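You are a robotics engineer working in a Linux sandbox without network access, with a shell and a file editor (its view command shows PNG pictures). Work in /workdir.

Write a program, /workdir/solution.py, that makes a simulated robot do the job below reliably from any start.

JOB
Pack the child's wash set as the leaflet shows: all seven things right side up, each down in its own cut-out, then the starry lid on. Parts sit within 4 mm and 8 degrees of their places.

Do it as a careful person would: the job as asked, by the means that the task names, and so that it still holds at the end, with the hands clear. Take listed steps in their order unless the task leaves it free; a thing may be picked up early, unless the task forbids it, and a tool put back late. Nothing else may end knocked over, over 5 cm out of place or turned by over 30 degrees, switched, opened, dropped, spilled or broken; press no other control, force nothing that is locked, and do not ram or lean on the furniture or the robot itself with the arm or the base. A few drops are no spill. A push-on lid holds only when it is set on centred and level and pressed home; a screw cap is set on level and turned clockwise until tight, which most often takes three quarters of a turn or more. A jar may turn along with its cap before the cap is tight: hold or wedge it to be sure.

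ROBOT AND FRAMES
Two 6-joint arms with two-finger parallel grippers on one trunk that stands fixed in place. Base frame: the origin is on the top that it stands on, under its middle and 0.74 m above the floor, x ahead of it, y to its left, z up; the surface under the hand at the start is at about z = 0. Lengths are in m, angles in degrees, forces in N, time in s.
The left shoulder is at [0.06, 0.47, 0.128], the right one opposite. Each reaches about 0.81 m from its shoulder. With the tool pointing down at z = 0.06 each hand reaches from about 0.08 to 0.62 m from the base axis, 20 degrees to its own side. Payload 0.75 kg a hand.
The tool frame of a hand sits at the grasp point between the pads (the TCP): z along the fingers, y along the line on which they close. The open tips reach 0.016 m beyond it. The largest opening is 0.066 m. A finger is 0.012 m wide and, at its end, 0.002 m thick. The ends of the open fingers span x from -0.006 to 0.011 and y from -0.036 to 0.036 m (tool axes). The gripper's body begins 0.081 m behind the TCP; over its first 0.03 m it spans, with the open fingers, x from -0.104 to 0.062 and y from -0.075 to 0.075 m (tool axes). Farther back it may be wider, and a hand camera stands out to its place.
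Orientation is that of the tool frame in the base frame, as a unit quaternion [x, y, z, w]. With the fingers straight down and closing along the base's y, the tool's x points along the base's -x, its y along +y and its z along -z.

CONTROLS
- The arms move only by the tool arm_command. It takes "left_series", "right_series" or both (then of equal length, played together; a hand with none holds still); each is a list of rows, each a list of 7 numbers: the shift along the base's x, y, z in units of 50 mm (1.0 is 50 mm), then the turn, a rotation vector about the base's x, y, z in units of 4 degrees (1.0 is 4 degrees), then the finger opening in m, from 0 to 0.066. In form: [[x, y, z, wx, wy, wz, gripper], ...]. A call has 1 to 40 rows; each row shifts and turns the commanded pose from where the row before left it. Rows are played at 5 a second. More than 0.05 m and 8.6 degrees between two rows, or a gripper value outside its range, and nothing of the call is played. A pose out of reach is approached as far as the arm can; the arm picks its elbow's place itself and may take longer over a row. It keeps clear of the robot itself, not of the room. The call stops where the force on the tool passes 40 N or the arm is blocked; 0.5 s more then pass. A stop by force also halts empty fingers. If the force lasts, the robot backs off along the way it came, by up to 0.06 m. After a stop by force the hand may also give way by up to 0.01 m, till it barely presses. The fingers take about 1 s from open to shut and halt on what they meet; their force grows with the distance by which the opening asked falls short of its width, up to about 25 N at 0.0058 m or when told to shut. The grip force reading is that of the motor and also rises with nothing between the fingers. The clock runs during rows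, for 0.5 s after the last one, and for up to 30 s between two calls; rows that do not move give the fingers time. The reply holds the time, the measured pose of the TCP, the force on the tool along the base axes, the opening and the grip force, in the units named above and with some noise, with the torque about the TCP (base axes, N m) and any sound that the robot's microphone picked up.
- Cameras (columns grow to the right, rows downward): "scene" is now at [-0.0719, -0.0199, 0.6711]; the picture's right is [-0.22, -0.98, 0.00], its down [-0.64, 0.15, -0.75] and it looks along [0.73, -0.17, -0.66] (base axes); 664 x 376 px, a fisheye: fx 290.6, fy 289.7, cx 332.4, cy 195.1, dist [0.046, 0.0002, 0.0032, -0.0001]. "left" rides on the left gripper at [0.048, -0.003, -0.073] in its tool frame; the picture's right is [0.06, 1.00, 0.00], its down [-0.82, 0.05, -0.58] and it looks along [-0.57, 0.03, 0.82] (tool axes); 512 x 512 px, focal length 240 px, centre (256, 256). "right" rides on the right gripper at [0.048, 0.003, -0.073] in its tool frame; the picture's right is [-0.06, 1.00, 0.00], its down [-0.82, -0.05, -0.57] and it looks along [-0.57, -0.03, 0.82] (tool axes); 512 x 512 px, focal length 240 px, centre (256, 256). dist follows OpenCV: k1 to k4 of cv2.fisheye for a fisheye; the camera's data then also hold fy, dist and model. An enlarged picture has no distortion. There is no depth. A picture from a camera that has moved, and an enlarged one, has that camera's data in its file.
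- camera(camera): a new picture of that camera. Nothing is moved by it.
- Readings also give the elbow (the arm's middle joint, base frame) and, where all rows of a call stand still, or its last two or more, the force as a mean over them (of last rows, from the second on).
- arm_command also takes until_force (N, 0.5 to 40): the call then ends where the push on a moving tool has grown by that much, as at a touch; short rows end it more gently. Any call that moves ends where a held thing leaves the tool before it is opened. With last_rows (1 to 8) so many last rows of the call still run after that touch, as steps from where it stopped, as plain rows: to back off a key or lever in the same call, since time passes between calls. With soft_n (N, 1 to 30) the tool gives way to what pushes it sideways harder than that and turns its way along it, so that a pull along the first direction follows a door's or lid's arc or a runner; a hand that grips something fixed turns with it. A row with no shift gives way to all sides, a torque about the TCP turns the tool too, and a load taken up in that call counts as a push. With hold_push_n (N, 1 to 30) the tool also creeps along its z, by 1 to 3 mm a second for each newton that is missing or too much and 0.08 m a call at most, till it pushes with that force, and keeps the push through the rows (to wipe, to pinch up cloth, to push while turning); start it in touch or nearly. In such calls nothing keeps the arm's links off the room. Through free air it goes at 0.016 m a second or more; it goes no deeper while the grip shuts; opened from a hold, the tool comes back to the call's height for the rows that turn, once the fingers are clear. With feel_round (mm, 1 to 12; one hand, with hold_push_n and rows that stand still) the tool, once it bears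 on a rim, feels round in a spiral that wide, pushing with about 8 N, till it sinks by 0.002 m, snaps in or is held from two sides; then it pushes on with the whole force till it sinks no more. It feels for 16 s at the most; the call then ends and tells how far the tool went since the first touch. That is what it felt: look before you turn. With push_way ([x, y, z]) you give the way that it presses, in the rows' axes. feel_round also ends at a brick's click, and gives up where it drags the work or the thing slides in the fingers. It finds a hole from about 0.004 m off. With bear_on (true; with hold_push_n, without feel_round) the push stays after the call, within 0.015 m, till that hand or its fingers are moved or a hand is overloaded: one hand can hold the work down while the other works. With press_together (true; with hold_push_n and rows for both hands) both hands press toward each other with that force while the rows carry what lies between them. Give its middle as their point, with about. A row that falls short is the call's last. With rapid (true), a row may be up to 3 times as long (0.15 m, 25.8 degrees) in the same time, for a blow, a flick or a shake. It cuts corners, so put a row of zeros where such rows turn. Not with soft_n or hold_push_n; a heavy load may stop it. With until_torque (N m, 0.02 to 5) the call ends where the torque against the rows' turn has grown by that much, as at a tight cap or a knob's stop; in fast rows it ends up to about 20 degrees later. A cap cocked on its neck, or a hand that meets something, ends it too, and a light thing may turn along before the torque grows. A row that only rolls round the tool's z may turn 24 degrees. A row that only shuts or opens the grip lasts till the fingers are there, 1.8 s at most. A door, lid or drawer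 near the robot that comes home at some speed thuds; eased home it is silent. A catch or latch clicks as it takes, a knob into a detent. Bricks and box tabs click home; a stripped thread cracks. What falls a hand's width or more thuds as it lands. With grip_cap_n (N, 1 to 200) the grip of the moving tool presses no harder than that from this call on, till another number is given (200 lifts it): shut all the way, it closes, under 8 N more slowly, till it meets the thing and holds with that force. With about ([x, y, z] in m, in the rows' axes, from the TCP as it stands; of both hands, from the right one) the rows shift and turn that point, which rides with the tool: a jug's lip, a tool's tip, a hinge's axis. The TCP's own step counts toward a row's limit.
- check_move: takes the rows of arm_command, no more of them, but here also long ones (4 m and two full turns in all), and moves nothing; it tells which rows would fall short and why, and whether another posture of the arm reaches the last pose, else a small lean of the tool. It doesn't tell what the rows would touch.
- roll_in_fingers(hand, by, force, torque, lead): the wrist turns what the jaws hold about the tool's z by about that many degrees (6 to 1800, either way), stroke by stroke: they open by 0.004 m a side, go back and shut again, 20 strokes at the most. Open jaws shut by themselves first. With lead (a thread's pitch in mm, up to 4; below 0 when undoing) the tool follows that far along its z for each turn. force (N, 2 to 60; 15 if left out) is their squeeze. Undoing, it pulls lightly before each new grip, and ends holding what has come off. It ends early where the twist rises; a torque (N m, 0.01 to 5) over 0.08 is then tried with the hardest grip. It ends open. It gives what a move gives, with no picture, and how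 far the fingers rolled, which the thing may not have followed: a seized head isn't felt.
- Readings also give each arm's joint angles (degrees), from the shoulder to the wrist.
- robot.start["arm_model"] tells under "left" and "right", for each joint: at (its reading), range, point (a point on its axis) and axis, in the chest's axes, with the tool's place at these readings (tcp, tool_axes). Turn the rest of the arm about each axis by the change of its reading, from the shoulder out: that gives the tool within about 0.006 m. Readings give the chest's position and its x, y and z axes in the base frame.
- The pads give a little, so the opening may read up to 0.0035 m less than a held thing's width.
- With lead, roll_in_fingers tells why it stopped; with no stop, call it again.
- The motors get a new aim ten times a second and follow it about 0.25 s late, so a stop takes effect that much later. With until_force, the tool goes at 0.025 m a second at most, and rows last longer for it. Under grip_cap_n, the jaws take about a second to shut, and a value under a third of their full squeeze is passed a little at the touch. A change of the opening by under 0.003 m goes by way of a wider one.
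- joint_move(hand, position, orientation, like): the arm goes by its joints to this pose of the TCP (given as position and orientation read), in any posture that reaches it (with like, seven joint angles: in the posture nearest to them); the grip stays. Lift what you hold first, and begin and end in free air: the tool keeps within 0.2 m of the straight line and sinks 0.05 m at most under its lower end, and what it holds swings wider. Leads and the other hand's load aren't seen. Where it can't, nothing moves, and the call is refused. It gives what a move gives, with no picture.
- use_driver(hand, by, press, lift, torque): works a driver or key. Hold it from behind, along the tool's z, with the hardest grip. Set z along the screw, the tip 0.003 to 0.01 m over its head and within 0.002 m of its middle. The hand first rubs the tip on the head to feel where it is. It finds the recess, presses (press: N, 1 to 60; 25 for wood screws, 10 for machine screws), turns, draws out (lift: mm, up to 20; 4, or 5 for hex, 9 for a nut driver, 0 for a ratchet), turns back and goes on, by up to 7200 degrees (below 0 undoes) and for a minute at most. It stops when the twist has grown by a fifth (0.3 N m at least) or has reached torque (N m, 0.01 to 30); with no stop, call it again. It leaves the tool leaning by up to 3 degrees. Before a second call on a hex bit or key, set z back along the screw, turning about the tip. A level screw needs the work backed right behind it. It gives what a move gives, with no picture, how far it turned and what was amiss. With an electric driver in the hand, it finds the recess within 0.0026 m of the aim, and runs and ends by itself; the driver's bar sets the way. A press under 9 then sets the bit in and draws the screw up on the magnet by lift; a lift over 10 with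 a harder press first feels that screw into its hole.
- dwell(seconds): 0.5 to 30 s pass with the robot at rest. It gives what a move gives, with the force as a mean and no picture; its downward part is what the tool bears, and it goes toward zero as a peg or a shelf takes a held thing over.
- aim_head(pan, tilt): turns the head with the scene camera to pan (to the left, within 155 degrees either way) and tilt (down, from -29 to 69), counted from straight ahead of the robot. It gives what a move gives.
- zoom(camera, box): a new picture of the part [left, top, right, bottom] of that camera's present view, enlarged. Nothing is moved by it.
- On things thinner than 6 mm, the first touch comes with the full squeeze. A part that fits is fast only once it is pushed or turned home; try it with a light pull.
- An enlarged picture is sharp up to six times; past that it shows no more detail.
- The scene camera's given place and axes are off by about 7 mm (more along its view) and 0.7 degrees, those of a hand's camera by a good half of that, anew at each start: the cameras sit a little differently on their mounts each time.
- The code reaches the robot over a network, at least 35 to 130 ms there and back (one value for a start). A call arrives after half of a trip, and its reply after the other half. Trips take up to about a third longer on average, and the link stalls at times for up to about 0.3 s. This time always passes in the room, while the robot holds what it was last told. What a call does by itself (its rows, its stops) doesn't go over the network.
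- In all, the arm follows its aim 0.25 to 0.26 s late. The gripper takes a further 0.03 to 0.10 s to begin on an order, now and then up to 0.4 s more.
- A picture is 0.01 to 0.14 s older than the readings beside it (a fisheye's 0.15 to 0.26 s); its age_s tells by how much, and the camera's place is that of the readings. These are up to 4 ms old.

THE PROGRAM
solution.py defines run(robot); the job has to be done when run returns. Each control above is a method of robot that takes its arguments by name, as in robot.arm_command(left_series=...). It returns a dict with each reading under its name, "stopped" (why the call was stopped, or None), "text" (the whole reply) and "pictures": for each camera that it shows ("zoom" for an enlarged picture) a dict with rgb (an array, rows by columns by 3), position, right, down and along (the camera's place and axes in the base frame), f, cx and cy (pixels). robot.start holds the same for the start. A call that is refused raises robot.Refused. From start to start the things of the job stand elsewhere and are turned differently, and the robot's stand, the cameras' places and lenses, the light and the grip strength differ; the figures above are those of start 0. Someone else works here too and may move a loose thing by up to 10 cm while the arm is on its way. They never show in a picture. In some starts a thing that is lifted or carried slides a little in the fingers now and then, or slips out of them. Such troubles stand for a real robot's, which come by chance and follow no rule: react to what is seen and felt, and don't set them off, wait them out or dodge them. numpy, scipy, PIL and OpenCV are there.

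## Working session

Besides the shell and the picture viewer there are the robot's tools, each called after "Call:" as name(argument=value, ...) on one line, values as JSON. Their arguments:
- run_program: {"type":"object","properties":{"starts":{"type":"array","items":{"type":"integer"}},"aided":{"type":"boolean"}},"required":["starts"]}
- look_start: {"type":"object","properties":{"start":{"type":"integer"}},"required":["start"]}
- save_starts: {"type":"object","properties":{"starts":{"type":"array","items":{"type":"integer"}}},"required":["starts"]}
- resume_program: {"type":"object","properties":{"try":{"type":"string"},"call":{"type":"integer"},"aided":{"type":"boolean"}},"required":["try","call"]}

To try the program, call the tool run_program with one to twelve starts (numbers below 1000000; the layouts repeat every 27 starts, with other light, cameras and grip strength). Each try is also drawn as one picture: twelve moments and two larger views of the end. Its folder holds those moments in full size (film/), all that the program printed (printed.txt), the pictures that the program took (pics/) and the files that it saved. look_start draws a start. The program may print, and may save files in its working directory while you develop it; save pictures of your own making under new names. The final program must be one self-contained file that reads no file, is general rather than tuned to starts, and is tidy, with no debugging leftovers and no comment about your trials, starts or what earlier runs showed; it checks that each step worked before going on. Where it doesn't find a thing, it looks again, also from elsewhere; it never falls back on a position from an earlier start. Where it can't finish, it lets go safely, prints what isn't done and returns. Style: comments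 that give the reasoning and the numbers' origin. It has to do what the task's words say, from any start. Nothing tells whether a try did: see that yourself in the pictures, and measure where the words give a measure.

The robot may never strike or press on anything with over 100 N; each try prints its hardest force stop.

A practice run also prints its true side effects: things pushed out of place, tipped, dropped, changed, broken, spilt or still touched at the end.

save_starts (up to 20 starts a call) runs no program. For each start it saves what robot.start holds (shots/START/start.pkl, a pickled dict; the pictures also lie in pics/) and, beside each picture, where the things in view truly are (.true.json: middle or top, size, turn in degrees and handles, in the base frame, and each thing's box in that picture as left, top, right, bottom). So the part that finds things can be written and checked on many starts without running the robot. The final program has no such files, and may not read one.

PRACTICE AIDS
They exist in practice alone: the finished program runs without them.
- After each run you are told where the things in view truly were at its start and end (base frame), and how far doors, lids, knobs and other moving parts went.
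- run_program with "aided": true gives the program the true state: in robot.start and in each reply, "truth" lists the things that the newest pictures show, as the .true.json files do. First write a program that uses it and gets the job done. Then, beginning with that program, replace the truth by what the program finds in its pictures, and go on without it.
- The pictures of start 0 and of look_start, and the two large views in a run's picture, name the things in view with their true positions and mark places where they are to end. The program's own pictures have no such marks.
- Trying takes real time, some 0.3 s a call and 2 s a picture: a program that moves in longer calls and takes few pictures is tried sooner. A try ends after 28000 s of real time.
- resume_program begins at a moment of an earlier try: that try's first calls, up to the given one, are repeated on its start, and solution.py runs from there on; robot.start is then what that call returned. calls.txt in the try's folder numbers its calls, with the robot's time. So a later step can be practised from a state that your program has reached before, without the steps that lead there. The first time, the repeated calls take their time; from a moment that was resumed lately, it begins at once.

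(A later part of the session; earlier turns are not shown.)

```bash
cd /workdir && cat src/40_arm.py
```

```text
# --------------------------------------------------------------------------------------
# An arm with its gripper and camera
# --------------------------------------------------------------------------------------

# Links as robot.start['arm_model'] has them; the upper arm has a kink of 60 mm.
UPPER_ARM, KINK = np.hypot(60, 300), np.degrees(np.arctan2(60, 300))
FOREARM, HAND = 300.0, 199.8
WIDEST = 66.0


def tool_pose(place, yaw, lean=0.0):
    """Fingers down, their tips leaning toward yaw; the camera is on the side away from yaw."""
    return pose(place, 0, 180 - lean, yaw)


def drawn_back(T, height):
    """A tool pose moved upward by a height, as steeply as can be along the pads' faces."""
    way = UP - T[:3, 1] * T[2, 1]
    return shifted(T, way * height / max(way[2], 0.3))


def joint_frames(side, q):
    """The frames at the shoulder, at the elbow, at the wrist and of the tool."""
    shoulder = pose((60, 470 * side, 128), 0, q[1], -side * q[0])
    elbow = shoulder @ pose((60, 0, 300), 0, q[2])
    wrist = elbow @ pose((0, 0, FOREARM), 0, q[4], -side * q[3])
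    return shoulder, elbow, wrist, wrist @ pose((0, 0, HAND), rz=-side * q[5])


def joints_for(side, T):
    """The joint angles for a tool pose, elbow up; None if it is too far."""
    x, y, z = T[:3, 3] - HAND * T[:3, 2] - [60, 470 * side, 128]
    cosine = (x * x + y * y + z * z - UPPER_ARM ** 2 - FOREARM ** 2) / (2 * UPPER_ARM * FOREARM)
    if abs(cosine) >= 1:
        return None
    bend = np.arccos(cosine)
    raised = np.arctan2(np.hypot(x, y), z) - np.arctan2(FOREARM * np.sin(bend), UPPER_ARM + FOREARM * cosine)
    azimuth, raised, bend = np.degrees([np.arctan2(y, x), raised, bend])
    M = pose(ry=raised + bend, rz=azimuth)[:3, :3].T @ T[:3, :3]
    twist, pitch, roll = np.degrees([np.arctan2(M[1, 2], M[0, 2]), np.arccos(np.clip(M[2, 2], -1, 1)),
                                     np.arctan2(M[2, 1], -M[2, 0])])
    return np.array([-side * azimuth, raised - KINK, bend + KINK, -side * twist, pitch, -side * roll])


@lru_cache(64)
def gripper_points(opening):
    """The fingers and, filling out the span given for the body, a cross of three blocks."""
    fingers = Fingers(opening)
    sections = [fingers.section(back, side) for side in (-1, 1)
                for back in (0, 6, 12, 18, 24, 28, 32, 36, 42, 52, 66)]
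    rail, camera, bracket = rectangle(52, 150, 2), rectangle(24, 28, 52), rectangle(46, 48, -81)
    blocks = [at_height(outline, z) for outline, heights in
              ((rail, (-81, -108)), (camera, (-64, -88)), (bracket, (-92, -138))) for z in heights]
    return np.vstack(sections + blocks + [[section[1:3].mean(0) for section in sections],
                                          flat_border(rail, -81, 35)[0]])


class Arm:
    """Poses given to it and told by it are true ones, as far as its cameras have shown them.

    Its joints sag and stick: each moves only while its command leads it by a certain angle.
    The usual leads are added to every path, and what free moves still miss is learned.
    """

    STILL = np.array([0.015, 0.015, 0.025, 0.05, 0.05, 0.08])   # what the readings resolve

    def __init__(self, robot, hand):
        self.robot, self.hand, self.side = robot, hand, 1 if hand == 'left' else -1
        self.shoulder = np.array([60, 470 * self.side, 128.0])
        self.turn, self.shift = np.eye(3), np.zeros(3)      # from read poses to true ones
        self.ready, self.gain, self.bias = False, None, np.zeros(6)
        self.take_readings(robot.start)
        self.command, self.in_step, self.asked = self.joints, False, WIDEST
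        self.given_mount = inverse(self.read) @ camera_pose(robot.start['pictures'][hand])
        self.mount = self.given_mount
        self.held, self.hold = None, None       # a thing, and its pose in the tool frame

    def take_readings(self, reply):
        self.read = pose(1000 * np.array(reply[self.hand + '_position']))
        self.read[:3, :3] = Rotation.from_quat(reply[self.hand + '_orientation']).as_matrix()
        self.opening = 1000 * reply[self.hand + '_opening']
        self.posture = list(reply[self.hand + '_joint angles'])
        CLOCK[0] = reply['time_s']; self.force = reply[self.hand + '_ft_force']  #DBG

    @property
    def joints(self):
        """From the pose, which is read more finely than the joints are."""
        return joints_for(self.side, self.read)

    @property
    def tool(self):
        T = shifted(self.read, self.shift)
        T[:3, :3] = self.turn @ T[:3, :3]
        return T

    @property
    def load(self):
        """The held thing's pose."""
        return self.tool @ self.hold

    def as_read(self, T):
        T = shifted(T, -self.shift)
        T[:3, :3] = self.turn.T @ T[:3, :3]
        return T

    def solve(self, T):
        return joints_for(self.side, self.as_read(T))

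    def correct(self, read, true):
        """The readings are off by a few degrees and mm, and by much the same in all postures."""
        self.turn, self.shift = true[:3, :3] @ read[:3, :3].T, (true - read)[:3, 3]
        self.ready = True

    def rows(self, commands):
        rows, last = [], joint_frames(self.side, self.command)[3]
        for q in commands:
            T = joint_frames(self.side, q)[3]
            step = np.r_[(T - last)[:3, 3], to_step(T @ inverse(last))[3:]]
            parts = int(max(np.linalg.norm(step[:3]) / 48, np.linalg.norm(step[3:]) / 8.4)) + 1
            rows += [(step / parts / [50, 50, 50, 4, 4, 4]).tolist() + [self.asked / 1000]] * parts
            last = T
        return rows

    def play(self, commands):
        rows = self.rows(commands)
        for first in range(0, len(rows), 40):
            reply = self.robot.arm_command(**{self.hand + '_series': rows[first:first + 40]})
            self.take_readings(reply)
            if reply['stopped']:
                self.command, self.in_step = self.joints, False
                raise Setback(f"the {self.hand} arm was stopped: {reply['stopped']}")
        self.command = commands[-1]

    def lead(self, q, way):
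        """By how much each joint's command must lead it. The shoulder's load grows with the reach."""
        reach = np.linalg.norm(joint_frames(self.side, q)[2][:2, 3] - self.shoulder[:2])
        sag = np.array([0, 0.15 - reach / 350, -0.5, 0, 0, 0])
        friction = np.array([0.3, 0.25 + reach / 1000, 0.38, 0.18, 0.25, 0.3])
        return sag + self.bias + way * friction

    def follow(self, path, free=True):
        """Goes through joint angles, a row for each. free: nothing will be touched."""
        start = self.joints
        at, way, commands = start, np.zeros(6), []
        for q in path:
            moves = abs(q - at) > self.STILL
            way = np.where(moves, np.sign(q - at), way)
            if not commands:            # take up the slack first, so that all joints set off together
                commands.append(at + self.lead(at, way))
            at = np.where(moves, q, at)
            commands.append(at + self.lead(at, way))
        self.play(commands)
        MOVES.append((CLOCK[0], self.hand, start, np.array(path), commands[-1], self.joints, self.bias.copy(), self.bias.copy(), way, free, self.force))  #DBG
        if free:    # most of one move's miss is chance, so a third of it is learned
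            stuck = abs(self.joints - start) < self.STILL
            self.bias = np.clip(self.bias + np.clip((at - self.joints) / 3 + 0.06 * way * stuck, -0.4, 0.4), -1.5, 1.5)

    def line_to(self, goal, step):
        """Joint angles along the straight line to a nearby pose, so many mm apart, or None."""
        start = self.tool
        move = np.r_[(goal - start)[:3, 3], to_step(goal @ inverse(start))[3:]]
        count = int(max(np.linalg.norm(move[:3]) / step, np.linalg.norm(move[3:]) / 4)) + 1
        path = []
        for part in np.arange(1, count + 1) / count:
            T = shifted(start, part * move[:3])
            T[:3, :3] = from_step(part * move)[:3, :3] @ start[:3, :3]
            path.append(self.solve(T))
        within = all(q is not None and abs(q[5] - self.joints[5]) < 90 and abs(q[5]) < 174 for q in path)
        return path if within else None

    def straight(self, goal, step=15.0, free=True):
        path = self.line_to(goal, step)
        if path is None:
            raise Setback(f'the {self.hand} arm is at the end of its reach')
        self.follow(path, free)

    def rise(self, by):
        """Upward; an arm that is stretched out too far for that swings up from its shoulder."""
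        if by > 3:
            swing = np.degrees(by / np.linalg.norm((self.tool[:3, 3] - self.shoulder)[:2]))
            path = self.line_to(shifted(self.tool, by * UP) if self.held else drawn_back(self.tool, by), 15)
            self.follow(path or [self.joints - [0, swing * n / 4, 0, 0, 0, 0] for n in range(1, 5)], free=False)

    def offset(self, T):
        """From the read pose to another: the shift of the load or the tips, and the turn."""
        point = self.hold[:3, 3] if self.held else Fingers.TIP
        return np.r_[apply(T, point) - apply(self.read, point), yaw_of(T @ inverse(self.read))]

    def nudge(self, goal, free=True):
        """A move of a few mm that leaves the tilt to itself.

        The two joints that tilt the hand move only in jerks of half a degree, 2 mm at the tips.
        """
        start, used = self.joints, np.eye(6)[[0, 1, 2, 5]]
        slopes = np.array([self.offset(joint_frames(self.side, start + 0.1 * joint)[3]) / 0.1 for joint in used])
        wanted = self.offset(self.as_read(goal))
        move = np.linalg.solve(slopes.T, wanted) @ used
        count = int(np.linalg.norm(wanted[:3]) / 4) + 1
        self.follow([start + move * (n + 1) / count for n in range(count)], free)

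    def settle(self, goal, within=0.7):
        """Goes to a nearby pose, and nudges while the readings say that it isn't there.

        Every move ends about 1 mm off by chance, so a near miss is left alone.
        """
        if np.linalg.norm((goal - self.tool)[:3, 3]) > 9 or tilt_of(goal @ inverse(self.tool)) > 0.9:
            self.straight(goal)
        for _ in range(4):
            miss = self.offset(self.as_read(goal))
            note('   settle', miss)  #DBG
            if np.linalg.norm(miss * [1, 1, 0.35, 1]) < within:
                break
            self.nudge(goal)

    def resume(self):
        """At the start and after a stop the commanded pose isn't known; a joint move sets it."""
        T = shifted(self.read, [0, 0, 5])
        with suppress(self.robot.Refused):      # the pose as read is near enough for getting clear
            reply = self.robot.joint_move(hand=self.hand, position=(T[:3, 3] / 1000).tolist(), like=self.posture,
                                          orientation=Rotation.from_matrix(T[:3, :3]).as_quat().tolist())
            self.take_readings(reply)
            self.command, self.in_step = joints_for(self.side, T), not reply['stopped']

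    def grip(self, opening):
        self.asked = float(np.clip(opening, 0, WIDEST))
        self.play([self.command] * 2)

    def look(self, points=None):
        """A picture from the hand, enlarged round these points, with the fingers masked."""
        if points is None:
            data = self.robot.camera(camera=self.hand)['pictures'][self.hand]
        else:
            lens = self.robot.start['pictures'][self.hand]
            local = apply(inverse(self.tool @ self.mount), points)
            pixels = local[:, :2] / np.maximum(local[:, 2:], 20) * lens['f'] + [lens['cx'], lens['cy']]
            box = square_about(pixels, 200, lens['rgb'].shape[1::-1])
            data = self.robot.zoom(camera=self.hand, box=box)['pictures']['zoom']
        self.read = camera_pose(data) @ inverse(self.given_mount)       # the joints creep a little
        if self.gain is None:
            self.gain = white_balance(data['rgb'])
        picture = Picture(data, self.tool @ self.mount, self.gain)
        fingers = Fingers(self.opening)
        for side in (-1, 1):
            wedge = np.vstack([fingers.section(0, side), fingers.section(70, side)])
            carriage = np.vstack([at_height(rectangle(42, 70, -9, side * (self.opening / 2 + 45)), z) for z in (-22, -75)])
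            picture.hidden |= picture.cover(apply(self.tool, wedge), 5) | picture.cover(apply(self.tool, carriage))
        return picture

    def mask(self, picture, load=True):
        """What the gripper, its load and the forearm hide in another camera's picture."""
        _, elbow, wrist, _ = joint_frames(self.side, self.joints)
        cube = np.vstack([at_height(rectangle(90, 90), z) for z in (-45, 45)])
        elbow, wrist = elbow[:3, 3] + cube, wrist[:3, 3] + cube
        return (picture.cover(apply(self.tool, gripper_points(self.opening)), 5)
                | picture.mask([(self.held, self.load)] if self.held and load else [], 12)
                | picture.cover(np.vstack([elbow, wrist]))
                | picture.cover(np.vstack([wrist, apply(self.tool, cube - [0, 0, 130])])))

    def find_fingertips(self):
        """The camera sits some mm off its given place; the fingertips show where it is."""
        self.grip(40)
        fingers = Fingers(self.opening)
        picture = self.look(apply(self.tool, at_height(rectangle(70, 80), 10)))
        picture.hidden[:] = 0
        found = fit(fingers, picture, self.tool, [4, 4, 4, 0.4, 0.4, 0.4], (50, 30, 15, 10, 6, 4))
        note('fingers', self.hand, found.share, to_step(inverse(self.tool) @ found.place), self.gain)  #DBG
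        if found.share < 0.6:
            raise Setback(f"the {self.hand} hand's camera doesn't show its fingertips")
        self.mount = inverse(found.place) @ picture.place
```

```bash
cd /workdir && cat src/50_plan.py
```

```text
# --------------------------------------------------------------------------------------
# Keeping clear, and choosing grasps
# --------------------------------------------------------------------------------------

CLEAR = 66.0        # height for carrying: 18 mm over the box's rim, the highest thing near
LEANS = (0, 8, 16, 24, 30, 36, -8, -16, -24)


class Obstacles:
    """Upright or tilted blocks, each grown by a margin for what isn't known about it."""

    def __init__(self, table, without=None, box_open=False):
        blocks = []

        def add(place, corners, margin):
            low, high = np.min(corners, 0), np.max(corners, 0)
            blocks.append((inverse(place @ pose((low + high) / 2)), (high - low) / 2, margin))

        base = np.eye(4)
        add(base, [(-500, -900, -100), (1200, 900, 0)], 3)                  # the table's top
        add(base, [(0, 0, 0), (0, 0, 700)], 45)                             # the head's pole
        add(base, [(-20, -20, -50), (20, 20, -20)], 60)                     # and its foot
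        for y in (-470, 470):                                               # the arms' bases
            add(base, [(-15, y - 75, 0), (135, y + 75, 25)], 35)
            add(base, [(60, y, 0), (60, y, 130)], 80)
        # Walls stand 20 mm or more beyond the table; to its right is another, full of things.
        left, far, right = (table.edges.get(name) or usual
                            for name, usual in (('left', 560), ('far', 780), ('right', 580)))
        add(base, [(-500, left + 20, 0), (1200, left + 300, 900)], 12)
        add(base, [(far + 20, -900, 0), (far + 300, 900, 900)], 12)
        add(base, [(150, -right - 300, 0), (1200, -right - 20, 280)], 10)
        if table.leaflet is not None:
            add(table.leaflet @ pose(ry=27), [(0, -210, 0), (100, 210, 297)], 12)
        if box_open:        # its walls are made thick, so that a finger can't come out beyond them
            for x, y in ((1, 0), (-1, 0), (0, 1), (0, -1)):
                wall = rectangle(*((20, 235) if x else (300, 20)), 140 * x, 107.5 * y)
                add(table.box_place, np.vstack([at_height(wall, 0), at_height(wall, Box.RIM)]), 0)
            loose = table.contents(table.box_place)
        else:
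            loose = [(table.box, table.box_place)] if table.box_place is not None else []
        for shape, place in loose + list(table.places.items()):
            if shape is not without:
                for solid in shape.solids:
                    add(place, solid.corners, 2)
        frames, self.halves, self.margins = (np.array(column) for column in zip(*blocks))
        self.axes, self.origins = frames[:, :3, :3].reshape(-1, 3).T, frames[:, :3, 3].ravel()

    def distances(self, points):
        """From each point to each block; negative inside."""
        beyond = abs(points @ self.axes + self.origins).reshape(len(points), -1, 3) - self.halves
        outside = np.maximum(beyond, 0)
        deepest = np.maximum(np.maximum(beyond[..., 0], beyond[..., 1]), beyond[..., 2])
        return np.sqrt(np.einsum('ijk,ijk->ij', outside, outside)) + np.minimum(deepest, 0) - self.margins

    def gap(self, arm, T, q, body):
        """The least gap to the gripper's points (body, in the tool frame) and the links."""
        shoulder, elbow, wrist, tool = joint_frames(arm.side, q)
        links = np.vstack([apply(shoulder, [(0, 0, 290)]), apply(tool, [(0, 0, -150)]),
                           np.linspace(elbow[:3, 3], wrist[:3, 3], 6)])
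        return min(self.distances(apply(T, body)).min(), self.distances(links).min() - 40)


def outline_points(thing, z=0.0):
    """The corners of a rectangle round a thing, then points along its sides."""
    low, high = thing.corners.min(0), thing.corners.max(0)
    outline = rectangle(*thing.size[:2], *(low + high)[:2] / 2)
    return np.vstack([at_height(outline, z), flat_border(outline, z, 30)[0]])


def grasp_of(thing, yaw, lean, roll=0):
    """The tool's pose in the thing's frame: leaning along the thing, and rolled across it.

    The camera sees 65 mm behind the fingers, so a longer thing is held nearer to that end.
    """
    back = max(thing.size[0] / 2 - 58, 0) if thing is not LID else 0
    tips = (-back, 0, thing.grip_z + 0.087 * abs(lean) + 0.15 * abs(roll))
    return (pose((thing.grip_x, 0, 0), rz=yaw) @ pose(tips, rx=roll) @ tool_pose((0, 0, 0), 0, lean)
            @ pose(-Fingers.TIP))


def fallen_grasps(thing, place):
    """Grasps from above on whichever faces are nearly upright: (cost, grasp, width)."""
    up = place[2, :3]
    level = np.degrees(np.arctan2(up[1], up[0])) + np.arange(0, 180, 30) if thing.turns == ROUND else [0]
    sides = [(pose(rz=yaw)[:3, 1], thing.width) for yaw in level] + [(UP, thing.size[2])]
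    shifts = (0, -0.25, 0.25) if thing.size[0] > 90 else (0,)
    for (across, width), sign, shift in product(sides, (1, -1), shifts):
        if abs(across @ up) < 0.57:         # within 35 degrees of level
            frame = pose((thing.grip_x + shift * thing.size[0], 0, (thing.size[2] if across[2] else thing.top) / 2))
            down = unit(across * (across @ up) - up)
            frame[:3, :3] = np.c_[np.cross(sign * across, down), sign * across, down]
            for lean, depth in product((0, 15, -15, 30, -30, 45, -45), (2, -4)):
                yield (2 * abs(shift) + 0.5 * (depth < 0), frame @ pose(ry=lean) @ pose(depth * UP - Fingers.TIP),
                       width)


def releases(thing, grasp, width):
    """Poses over the origin in which a grasped thing may be let go: (cost, pose).

    Each quarter turn that it then still lacks costs two more moves. The tool can lean by some
    50 degrees; beyond that, the thing is left on an edge from which it tips the rest of the way.
    """
    lies = [(0, pose())]
    if thing is not LID:
        lies += [(8, pose(rx=90)), (8, pose(rx=-90)), (16, pose(rx=180))]
        lies += [(8, pose(ry=-90))] * bool(thing.size[0] < 120) + [(8, pose(ry=90))] * (
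            thing.size[0] < 120 and thing.turns > 1)
    spin = pose(rz=90 - yaw_of(grasp @ pose(rz=90))) if thing.turns == ROUND else pose()
    for (cost, lie), most in product(lies, (56, 45)):
        tool = lie @ spin @ grasp
        excess = max(lean_of(tool) - most, 0)
        tipped = rotation(excess * unit(np.cross(UP, tool[:3, 2]))) @ lie
        weights = abs(tipped[2, :3]) / thing.size       # a block falls on the face with the largest
        face = abs(lie[2, :3]).argmax()
        sure = weights[face] > 1.33 * np.delete(weights, face).max() and tipped[2, face] * lie[2, face] > 0
        place = tipped @ spin @ pose(-thing.middle)
        floor = min(lowest(thing, place), apply(place @ grasp, gripper_points(width + 10))[:, 2].min() - 2)
        fall = lowest(thing, lie @ spin @ pose(-thing.middle)) - floor
        if sure and fall < 20 and (excess or most == 56):
            yield cost + fall / 3 + excess / 20, shifted(place, -floor * UP)


def headroom(thing, place, T):
    """How far the tips must rise from a grasp to be level with the thing's top."""
    return apply(place, thing.corners)[:, 2].max() - apply(T, Fingers.TIP)[2]


def hover_over(thing, place, grasp):
    """Where the tool has a thing at carrying height, or is well clear of it with empty fingers."""
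    T = place @ grasp
    return drawn_back(T, max(CLEAR - lowest(thing, place), headroom(thing, place, T) + 25))


def comfortable(q, slack=0):
    """Within the joints' ranges, with some degrees to spare for corrections. The elbow is straight at 11."""
    return (q is not None and 36 - 2 * slack < q[2] < 170 and q[1] < 66 + slack
            and 15 - slack < q[4] < 119 + slack and abs(q[5]) < 167 + slack)


def strain(arm, thing, place, grasp, openings, obstacles, slack=0):
    """How awkward a grasp is at a place: about 0 to 3, or infinite. Also the best of the openings.

    The openings come widest first; each narrower one leaves less room for error.
    """
    T = place @ grasp
    q = arm.solve(T)
    above = arm.solve(hover_over(thing, place, grasp)) if comfortable(q, slack) else None
    best = np.inf, None
    if not comfortable(above, slack) or abs(q[5] - above[5]) > 90:
        return best
    posture = (lean_of(T) / 33) ** 2 + (max(55 - min(q[2], above[2]), 0) / 15) ** 2 + (q[5] / 400) ** 2
    way = [T] + [drawn_back(T, height) for height in (15, 35) if abs(T[2, 1]) > 0.3]     # where that is aslant
    for opening, cost in zip(openings, posture + np.array([0, 0.4, 1.5])):
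        gap = min(obstacles.gap(arm, at, q, gripper_points(opening)) for at in way) if cost < best[0] else -np.inf
        if gap > -4 - slack and cost + 1.2 * np.exp(-gap / 2.5) < best[0]:
            best = cost + 1.2 * np.exp(-gap / 2.5), opening
    return best


class Move:
    """One pick and put: the arm, its grasp, the width there, the opening, and the thing's pose to be."""

    def __init__(self, cost, arm=None, grasp=None, width=None, opening=None, goal=None):
        self.cost, self.arm, self.grasp, self.goal = cost, arm, grasp, goal
        self.width, self.opening, self.final = width, opening, False


class Planner:
    """Finds the easiest way to get a thing from where it lies to its place in the box.

    failures: (arm, tool pose) of picks that came to nothing; ones like them count as harder.
    """

    DETOUR = 1.5        # the cost of setting a thing down on the way

    def __init__(self, table, arms, thing, failures=()):
        self.arms, self.thing, self.failures = arms, thing, failures
        self.start, self.home = table.places[thing], table.box_place @ HOMES[thing]
        self.outside = Obstacles(table, thing)
        self.inside = Obstacles(table, thing, box_open=thing is not LID)
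        self.around_start = self.inside if table.over_box(apply(self.start, thing.middle)) else self.outside
        self.yaws = range(0, 360, 360 // ROUND if thing.turns == ROUND or thing is LID else 180)
        self.known = {}

    def pick_cost(self, arm, place, grasp, width):
        """The cost of a pick, and the opening for it."""
        openings = [min(width + room, WIDEST) for room in (18, 8, 4)]
        if place is not self.start:
            return strain(arm, self.thing, place, grasp, openings, self.outside)
        cost, opening = strain(arm, self.thing, place, grasp, openings, self.around_start)
        return cost + sum(arm is other and np.linalg.norm(to_step(inverse(T) @ place @ grasp)[3:]) < 20
                          for other, T in self.failures), opening

    def put_cost(self, arm, place, grasp, width):
        return strain(arm, self.thing, place, grasp, [width + 3], self.inside if place is self.home else self.outside)

    def remembered(self, cost_of, arm, place, yaw, lean, roll):
        key = cost_of, arm, id(place), yaw % 360, lean, roll
            self.known[key] = cost_of(arm, place, grasp_of(self.thing, yaw, lean, roll), self.thing.width)

    def picks(self, start, rolls, limit):
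        """The grasps that suit an upright thing and cost less than a limit."""
        for arm, lean, yaw, roll in product(self.arms, LEANS, self.yaws, rolls):
            if 2 * (lean / 33) ** 2 < limit:
                cost, opening = self.remembered(self.pick_cost, arm, start, yaw, lean, roll)
                cost += abs(roll) / 10 + 0.1 * (lean < 0)
                if cost < limit:
                    yield cost, arm, yaw, lean, roll, opening

    def best(self, start, goal, limit=np.inf):
        """The cheapest single move under a limit."""
        best, thing = Move(limit), self.thing
        # A rolled grasp reaches farther but holds askew; it only serves to fetch a thing nearer.
        rolls = (0, 8, -8, 15, -15) if goal is not self.home and len(self.yaws) == 2 else (0,)
        for pick, arm, yaw, lean, roll, opening in sorted(self.picks(start, rolls, limit), key=lambda p: p[0]):
            for turn in range(0, 360, 360 // thing.turns) if pick < best.cost else ():
                cost = pick + self.remembered(self.put_cost, arm, goal, yaw + turn, lean, 0)[0]
                if cost < best.cost:
                    best = Move(cost, arm, grasp_of(thing, yaw, lean, roll), thing.width, opening, goal @ pose(rz=turn))
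        return best

    @cached_property
    def spots(self):
        """Poses on the table where the thing would have room, with that room."""
        outline = outline_points(self.thing)
        spots = [pose((x, y, 0), rz=yaw) for x in range(100, 540, 40) for y in range(-440, 480, 40)
                 for yaw in range(0, 360 // self.thing.turns, 30)] + [levelled(self.start)]
        rooms = [self.outside.distances(apply(spot, outline))[:, 1:].min() for spot in spots]
        return [(spot, room) for spot, room in zip(spots, rooms) if room > 14 or spot is spots[-1] and room > 0]

    def plan(self):
        move = self.way_home() if tilt_of(self.start) < 30 else Move(np.inf)
        if not move.arm and self.thing is not LID:
            move = self.rescue()
        if not move.arm:
            raise Setback(f'no hand can get at the {self.thing.name} and its place')
        return move

    def way_home(self):
        """Straight home if that is easy enough, else to a spot from which it will be."""
        best = self.best(self.start, self.home)
        best.final, total = True, best.cost
        if total < self.DETOUR + 1 or not any(self.picks(self.start, (0, 15, -15), np.inf)):
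            return best
        between_arms = sorted((spot for spot, _ in self.spots),
                              key=lambda spot: np.linalg.norm((spot[:2, 3] - [260, 0]) * [0.6, 1]))
        for n, spot in enumerate(between_arms[:800]):
            if total < self.DETOUR + 1 or (n > 250 and best.arm):
                break
            onward = self.best(spot, self.home, total - self.DETOUR)
            there = onward.arm and self.best(self.start, spot, total - self.DETOUR - onward.cost)
            if there and there.arm:
                best, total = there, there.cost + onward.cost + self.DETOUR
        return best

    def rescue(self):
        """Gets a thing that has fallen into the open, and as nearly upright as one move can."""
        options, best = [], Move(np.inf)
        for extra, grasp, width in fallen_grasps(self.thing, self.start):
            for arm in self.arms:
                cost, opening = self.pick_cost(arm, self.start, grasp, width)
                least = min((cost for cost, _ in releases(self.thing, grasp, width)), default=np.inf) if opening else 0
                options.append((extra + cost + least, Move(extra + cost, arm, grasp, width, opening)))
        for least, move in sorted(options, key=lambda option: option[0])[:40]:
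            if least < best.cost:
                cost, move.goal = self.set_down(move.arm, move.grasp, move.width, best.cost - move.cost)
                move.cost += cost
                best = best if move.goal is None else move
        return best

    def set_down(self, arm, grasp, width, limit=np.inf):
        """The cost and the pose in which the grasped thing is best left on the table, if under a limit."""
        goal = None
        spots = sorted(((2 * np.exp(-room / 25) + np.linalg.norm(spot[:2, 3] - [300, 150 * arm.side]) / 300, spot)
                        for spot, room in self.spots), key=lambda spot: spot[0])
        spots = [(cost, spot @ pose(rz=turn)) for cost, spot in spots[:400]
                 for turn in range(0, 360, max(360 // self.thing.turns, 30))][:600]
        for lie_cost, lie in sorted(releases(self.thing, grasp, width), key=lambda release: release[0]):
            for spot_cost, spot in spots:
                if lie_cost + spot_cost + (lean_of(lie @ grasp) / 33) ** 2 >= limit:
                    break
                place = spot @ shifted(lie, self.thing.middle * [1, 1, 0])
                cost = lie_cost + spot_cost + self.put_cost(arm, place, grasp, width + 7)[0]
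                if cost < limit:
                    limit, goal = cost, place
        return limit, goal


def sweep(arm, goal, turn, via, share):
    """Tool poses, a row apart, along an arc about the shoulder, with the load kept level.

    turn: of the tool about the vertical. via: a place on the way, or None, and share: how
    much of the turn is made before it.
    """
    start = arm.tool
    rest = to_step(pose(rz=-turn) @ goal @ inverse(start))[3:]
    stops = [(start[:3, 3], 0)] + ([] if via is None else [(via, share)]) + [(goal[:3, 3], 1)]
    stops = np.array([(np.hypot(x, y), np.arctan2(y, x), z, part)
                      for (x, y, z), part in ((place - arm.shoulder, part) for place, part in stops)])
    poses = []
    for a, b in zip(stops, stops[1:]):
        length = np.linalg.norm((b - a)[:3] * [1, max(a[0], b[0]), 1])
        count = int(max(length / 30, (b - a)[3] * np.hypot(turn, np.linalg.norm(rest)) / 6.5)) + 1
        for along in np.r_[np.arange(count) + 0.5, count] / count:      # half steps at both ends
            radius, azimuth, z, part = a + (b - a) * along
            T = pose(rz=turn * part) @ rotation(rest * part) @ start
            T[:3, 3] = arm.shoulder + [radius * np.cos(azimuth), radius * np.sin(azimuth), z]
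            poses.append(T)
    return poses


def travel(arm, goal, table):
    """Takes the hand, with what it holds, to a pose in free air by the first clear way."""
    obstacles, body = Obstacles(table, arm.held), gripper_points(max(arm.opening, arm.asked))
    if arm.held:
        body = np.vstack([body] + [apply(arm.hold, outline_points(arm.held, z)) for z in (0, arm.held.top)])
    if arm.solve(goal) is None:
        raise Setback(f'the {arm.hand} arm is at the end of its reach')
    if obstacles.gap(arm, arm.tool, arm.joints, body) < -5:
        arm.rise(40)
    enough = min(8, obstacles.gap(arm, arm.tool, arm.joints, body) - 2,
                 obstacles.gap(arm, goal, arm.solve(goal), body) - 2)
    turn = wrap(yaw_of(goal @ pose(rz=90)) - yaw_of(arm.tool @ pose(rz=90)))
    height = max(arm.tool[2, 3], goal[2, 3])
    vias = [(None, 0)] + [(np.array([x, arm.side * y, z]), share) for z in (height, max(height, 210))
                          for x, y in ((300, 200), (300, 80), (380, 330), (240, 300), (230, 130))
                          for share in (0.5, 0, 1)]
    best, best_gap = None, enough - 8
    for via, share in vias:
        for whole_turn in (turn, turn - np.copysign(360, turn)):
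            path, gap = [arm.joints], np.inf
            for T in sweep(arm, goal, whole_turn, via, share):
                q = arm.solve(T)
                if q is None or q[2] < 20 or q[4] > 124 or abs(q[5]) > 174 or abs(q - path[-1]).max() > 30:
                    gap = -np.inf
                else:
                    path.append(q)
                    gap = min(gap, obstacles.gap(arm, T, q, body))
                if gap <= best_gap:
                    break
            if gap > best_gap:
                best, best_gap = path[1:], gap
        if best_gap >= enough:
            break
    note('travel', arm.hand, goal[:3, 3], 'via', via, 'gap', best_gap, 'of', enough, 'rows', best and len(best))  #DBG
    if best is None:
        raise Setback(f'the {arm.hand} arm has no clear way')
    arm.follow(best)
```

```bash
cd /workdir && sed -n 1,300p src/60_job.py
```

```text
# --------------------------------------------------------------------------------------
# Handling a thing
# --------------------------------------------------------------------------------------

NEAR = [6, 6, 6, 1.5, 1.5, 5]           # spread of a guess for a thing under the hand
TRACKED = [2, 2, 2, 0.5, 0.5, 0.5]      # and for one just seen, after a small move
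GAP = 4.0                               # height over the edge at which a thing is lined up
EMPTY = 8.0                             # fingers that shut farther than this hold nothing


def misfit(thing, place, goal):
    """How far, sideways, the worst corner of a thing's foot is from where it should be."""
    corners = np.zeros((1, 3)) if thing.turns == ROUND else outline_points(thing)[:4]
    return abs(apply(inverse(goal) @ place, corners) - corners)[:, :2].max()


def nearest_home(thing, place):
    """Of the thing's fitting poses in the box, the one turned most like a pose in the box."""
    turn = 360 / thing.turns
    return HOMES[thing] @ pose(rz=turn * round(yaw_of(place) / turn))


def sight(arm, thing, table):
    """Finds the thing under the hovering hand, provided that nobody has moved it far."""
    expected, astray = table.places[thing], thing in table.astray
    middle = apply(expected, thing.middle)
    picture = arm.look(block_round(thing, expected, 35))
    hidden = None if thing is LID else table.walls_before(picture, middle)
    yaws = [end + by for end in ((0, 180) if thing.turns == 2 else (0,)) for by in (0, -3, 3, -6, 6)]
    found = locate(thing, picture, expected, 24, yaws, ANYHOW if astray else NEAR, hidden, (-6, 0, 6))
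    if astray:
        found = found and right_way(thing, picture, found, ANYHOW, hidden, tumbled=True)
        if not found or found.share < 0.75:
            found = best_fit(thing, picture, [found, locate_tumbled(thing, picture, middle, 24, hidden)])
    note('sight', thing.name, found and (found.score, found.share, found.hits, to_step(inverse(expected) @ found.place)))  #DBG
    if not found:
        raise Setback(f"the {thing.name} isn't where it was")
    return found.place @ pose(rz=-yaw_of(inverse(expected) @ found.place) * (thing.turns == ROUND))


def track(arm, thing, place, table):
    """The thing's pose from a new picture, after a short move of the hand."""
    picture = arm.look(block_round(thing, place, 10))
    hidden = None if thing is LID else table.walls_before(picture, apply(place, thing.middle))
    found = fit(thing, picture, place, [3, 3, 3, 1, 1, 1], (12, 8, 5, 3, 3), hidden)
    note('track', thing.name, found.share, found.hits, to_step(inverse(place) @ found.place))  #DBG
    if found.share < 0.4 and thing not in table.astray:
        raise Setback(f'I lost sight of the {thing.name}')
    return found.place if found.share > 0.4 else place


def check_grip(arm):
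    if arm.opening < EMPTY:
        raise Setback(f'the {arm.held.name} slipped out of the fingers')


def squared(thing, hold):
    """A hold as it is once the pads have turned and centred the thing by its sides."""
    line = hold[1, :3]      # along which they close, in the thing's frame
    if abs(line[2]) > 0.7:
        return hold
    normal = hold[:3, :3] @ unit(line * [thing.turns == ROUND or thing is LID, 1, 0])
    hold = pose(Fingers.TIP) @ rotation(np.degrees(np.cross(normal, [0, 1, 0]))) @ pose(-Fingers.TIP) @ hold
    return shifted(hold, [0, -hold[1, 3], 0])


def find_held(arm, doubt, picture=None):
    """Finds the held thing. It may have slid between the pads, or swung about them.

    doubt: by how many mm it may have done so since it was last seen.
    """
    picture = picture or arm.look(block_round(arm.held, arm.load, 12))
    thing, hold = arm.held, squared(arm.held, arm.hold)
    guess, tips = arm.tool @ hold, inverse(hold) @ pose(Fingers.TIP)
    best = fit(thing, picture, guess, spread_about(tips, [doubt, 0.4, doubt, 0.8, 1.5 * doubt, 0.8]),
               (12, 8, 5, 3, 3))
    for swing, z, x in product((0, -10, 10, -22, 22), (0, 5), (0, -5, 5)):
        if best.share > (0.85 if swing == 0 else 0.75):
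            break
        found = fit(thing, picture, guess, spread_about(tips, [8, 0.4, 8, 0.8, 20, 0.8]), (14, 10, 6, 4, 3, 3),
                    start=guess @ tips @ pose((x, 0, z), ry=swing) @ inverse(tips))
        if found.share > best.share + 0.08:
            best = found
    note('held', thing.name, best.share, best.hits, to_step(inverse(guess) @ best.place), 'sd', np.sqrt(np.diag(best.covariance)), arm.opening)  #DBG
    if best.share < 0.35:
        raise Setback(f"I can't make out the {thing.name} in the fingers")
    arm.hold = inverse(arm.tool) @ best.place


def glance_at_load(arm):
    """Whether the hold is known, after a look. The lid is too large for the hand's camera."""
    try:
        if arm.held is not LID:
            find_held(arm, 4)
        return True
    except Setback:
        return False


def pick(thing, place, move, table):
    """From the hover to just over the thing, then round it, with a fresh look at each height."""
    arm = move.arm
    for height in (headroom(thing, place, place @ move.grasp) + 6, 0):
        arm.settle(drawn_back(place @ move.grasp, height), 1.2)
        place = track(arm, thing, place, table)
    if np.linalg.norm((place @ move.grasp - arm.tool)[:3, 3]) > 1.5:
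        arm.settle(place @ move.grasp, 1.0)
    hold = inverse(arm.tool) @ place
    table.astray.add(thing)     # until it is seen to be well put down
    arm.grip(0)
    note('gripped', thing.name, arm.opening, to_step(move.grasp @ hold))  #DBG
    # The pads give by up to 3.5 mm. From top to bottom, a thing isn't as wide everywhere.
    if not -(5 if move.width == thing.width else 16) < arm.opening - move.width < 4:
        raise Setback(f'the fingers closed to {arm.opening:.0f} mm on the {thing.name}')
    arm.held, arm.hold = thing, squared(thing, hold)
    arm.rise(CLEAR - lowest(thing, table.places[thing]))
    check_grip(arm)
    glance_at_load(arm)


def carry(arm, goal, table):
    """Takes the held thing to carrying height over a goal."""
    travel(arm, shifted(goal, (CLEAR - lowest(arm.held, goal)) * UP) @ inverse(arm.hold), table)
    check_grip(arm)


def let_go(arm, opening):
    """Opens, and draws back till the fingertips are clear of the thing and of the box's rim."""
    top = max(apply(arm.load, arm.held.corners)[:, 2].max(), CLEAR) if arm.held else CLEAR
    arm.held = None
    arm.grip(opening)
    arm.rise(top + 8 - apply(arm.tool, Fingers.TIP)[2])


def put_on_table(arm, goal, table):
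    """The table's height under the hand is known to 10 mm or so, so it is felt for.

    The arm is soft, at 0.5 N a mm: a step that falls short presses with 5 N at the most.
    """
    carry(arm, goal, table)
    thing, seen = arm.held, glance_at_load(arm)
    down = goal @ inverse(arm.hold)
    under_gripper = apply(down, gripper_points(arm.opening))[:, 2].min()
    arm.settle(shifted(down, 14 * UP), 2)
    for height in np.arange(8, max(-17, -under_gripper - 1), -6):
        arm.nudge(shifted(down, height * UP), free=False)
        note('  down', height, arm.load[2, 3] - goal[2, 3] - height)  #DBG
        if arm.load[2, 3] - goal[2, 3] > height + 3.5:
            break
    table.places[thing] = goal
    let_go(arm, arm.opening + 12)
    if seen and tilt_of(goal) < 1:
        table.astray.discard(thing)


def see_box(picture, guess, hidden, table):
    """The box in a hand's picture, where it may be some way from where the readings put it."""
    found = fit(table.box, picture, guess, NEAR, (10, 8, 5, 3, 3), hidden)
    searches = (lambda: fit(table.box, picture, guess, NEAR, (24, 24, 15, 8, 4, 3, 3), hidden),
                lambda: locate(table.box, picture, guess, 30, (-4, -2, 0, 2, 4), NEAR, hidden, (-5, 5), 8))
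    for search in searches:     # shading on the walls can pass for an edge, so nearer is likelier
        other = found.share < 0.8 and search()
        if other and other.share > found.share + 0.06:
            found = other
    note('box sight', found.score, found.share, found.hits, to_step(inverse(guess) @ found.place))  #DBG
    if found.share < 0.5:
        raise Setback("the box isn't where it was")
    return found.place


def see_lid(guess, box_place, table, arms):
    """The poses of the lid and the box. The lid hides the box from the hand, so the head looks."""
    picture = table.head.look(np.vstack([block_round(LID, guess, 15), block_round(table.box, box_place, 15)]))
    for arm in arms:
        picture.hidden |= arm.mask(picture, load=False)
    # Both are teal, so the lid's edge doesn't show where the box lies behind it.
    top = picture.cover(apply(guess, LID.solids[0].corners[4:]), 0)
    beneath = picture.mask([(table.box, box_place)], 3) & (1 - top)
    lid = fit(LID, picture, guess, [6, 6, 6, 2, 2, 2], (12, 8, 5, 3, 3), beneath)
    if lid.share < 0.6:
        lid = locate(LID, picture, guess, 30, range(-9, 10, 3), [6, 6, 10, 5, 5, 4], beneath, (-8, 8), 10)
    if not lid:
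        raise Setback('I lost sight of the lid')
    box = fit(table.box, picture, box_place, [2, 2, 0.05, 0.02, 0.02, 1], (8, 5, 3, 3),
              picture.mask([(LID, lid.place)], 8))
    note('lid', lid.share, lid.hits, to_step(inverse(guess) @ lid.place), 'box', box.share, box.hits, to_step(inverse(box_place) @ box.place))  #DBG
    if box.share < 0.4:
        raise Setback("the box isn't where it was")
    return lid.place, box.place


class Insertion:
    """Takes the held thing to its place: into its cut-out or, if it is the lid, onto the box.

    The thing and the box are always found in one picture, so that the camera's errors cancel.
    """

    def __init__(self, arm, goal, table):
        self.arm, self.table, self.thing = arm, table, arm.held
        self.box_place, self.home = table.box_place, inverse(table.box_place) @ goal
        self.depth = (Box.RIM if self.thing is LID else Box.INSERT) - self.home[2, 3]

    def goal(self, height=0.0):
        return self.box_place @ self.home @ pose(height * UP)

    def hidden(self, picture):
        return picture.mask([(self.thing, self.arm.load)] + self.table.contents(self.box_place), 5)

    def first_look(self):
        if self.thing is LID:
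            self.look()
        else:
            picture = self.arm.look()
            find_held(self.arm, 2, picture)
            self.box_place = see_box(picture, self.box_place, self.hidden(picture), self.table)

    def look(self):
        arm, thing = self.arm, self.thing
        check_grip(arm)
        if thing is LID:
            place, self.box_place = see_lid(arm.load, self.box_place, self.table, [arm])
            arm.hold = inverse(arm.tool) @ place
            return
        picture = arm.look(np.vstack([block_round(thing, arm.load, 10), block_round(thing, self.goal(), 60)]))
        find_held(arm, 1, picture)
        found = fit(self.table.box, picture, self.box_place, spread_about(self.home, TRACKED),
                    hidden=self.hidden(picture))
        note('box', found.share, found.hits, to_step(inverse(self.goal()) @ found.place @ self.home), 'sd', np.sqrt(np.diag(found.covariance)))  #DBG
        if found.share < 0.35:
            raise Setback('I lost sight of the box')
        self.box_place = found.place

    def tool_for(self, height):
        """The tool pose that has the thing so high over its place.

        A slight tilt does no harm and isn't measured well, so it is left as it is.
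        """
        arm = self.arm
        step = to_step(inverse(arm.load) @ self.goal(height))
        step[3:5] *= abs(step[3:5]) > (0.3 if self.thing is LID else 1.2)
        step[5] *= self.thing.turns != ROUND
        return arm.load @ from_step(step) @ inverse(arm.hold)

    def check_hold(self):
        """A thing that has slid in the fingers needs another pose of the arm than was planned."""
        arm, thing = self.arm, self.thing
        place = self.table.box_place @ self.home
        obstacles = Obstacles(self.table, thing, box_open=thing is not LID)
        if not strain(arm, thing, place, inverse(arm.hold), [thing.width + 3], obstacles, slack=5)[1]:
            raise Setback(f'the {thing.name} has slid too far in the fingers')

    def line_up(self):
        """There is 1.5 mm to spare, and each move scatters by 1 mm; so the demand eases with each."""
        height = self.depth + GAP
        for looks in range(7):
            left = (inverse(self.goal(height)) @ self.arm.load)[2, 3]
            note('  lined', misfit(self.thing, self.arm.load, self.goal(height)), to_step(inverse(self.goal(height)) @ self.arm.load))  #DBG
            if misfit(self.thing, self.arm.load, self.goal(height)) < 0.65 + 0.15 * looks and left < 2.5:
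                break
            self.check_hold()
            long_way = left > 15        # such a move ends less exactly, so it is aimed a little high
            self.arm.settle(self.tool_for(height + 3 * long_way), 1.0 if long_way else 0.7)
            self.look()

    def run(self):
        """Lines the thing up just over its place and lowers it; again, if it catches on the edge."""
        arm, thing = self.arm, self.thing
        carry(arm, self.goal(), self.table)
        self.first_look()
        for _ in range(5):
            self.line_up()
            arm.nudge(self.tool_for(0), free=False)
            self.look()
            left = apply(inverse(self.goal()) @ arm.load, outline_points(thing))[:, 2].max()
            note('  lowered', left, to_step(inverse(self.goal()) @ arm.load), arm.force)  #DBG
            if left < self.depth - 4:
                if left > 2.5:
                    arm.nudge(shifted(arm.tool, -left * UP), free=False)
                return
            arm.nudge(shifted(arm.tool, (GAP + max(self.depth - left, 0)) * UP), free=False)
            self.look()
        raise Setback(f"the {thing.name} doesn't go down into its place")


def is_seated(thing, found, box_place):
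    """Whether it is as near its place as the task asks, with some of the tilt left for error."""
    off = inverse(box_place @ nearest_home(thing, inverse(box_place) @ found.place)) @ found.place
    note('seat', thing.name, found.share, found.hits, to_step(off))  #DBG
    return found.share > 0.35 and np.linalg.norm(off[:3, 3]) < 4 and tilt_of(off) < 5 and abs(yaw_of(off)) < 8


def confirm_packed(arm, thing, place, box_place, table):
    """Looks from above at a thing that nothing holds, and counts it as packed if it is seated."""
    picture = arm.look(block_round(thing, place, 90))
    hidden = picture.mask([(thing, place)] + table.contents(box_place), 6)
    box_place = see_box(picture, box_place, hidden, table)
    found = fit(thing, picture, place, [3, 3, 4, 2, 2, 2], (12, 10, 8, 5, 3, 3),
                table.walls_before(picture, apply(place, thing.middle)))
```

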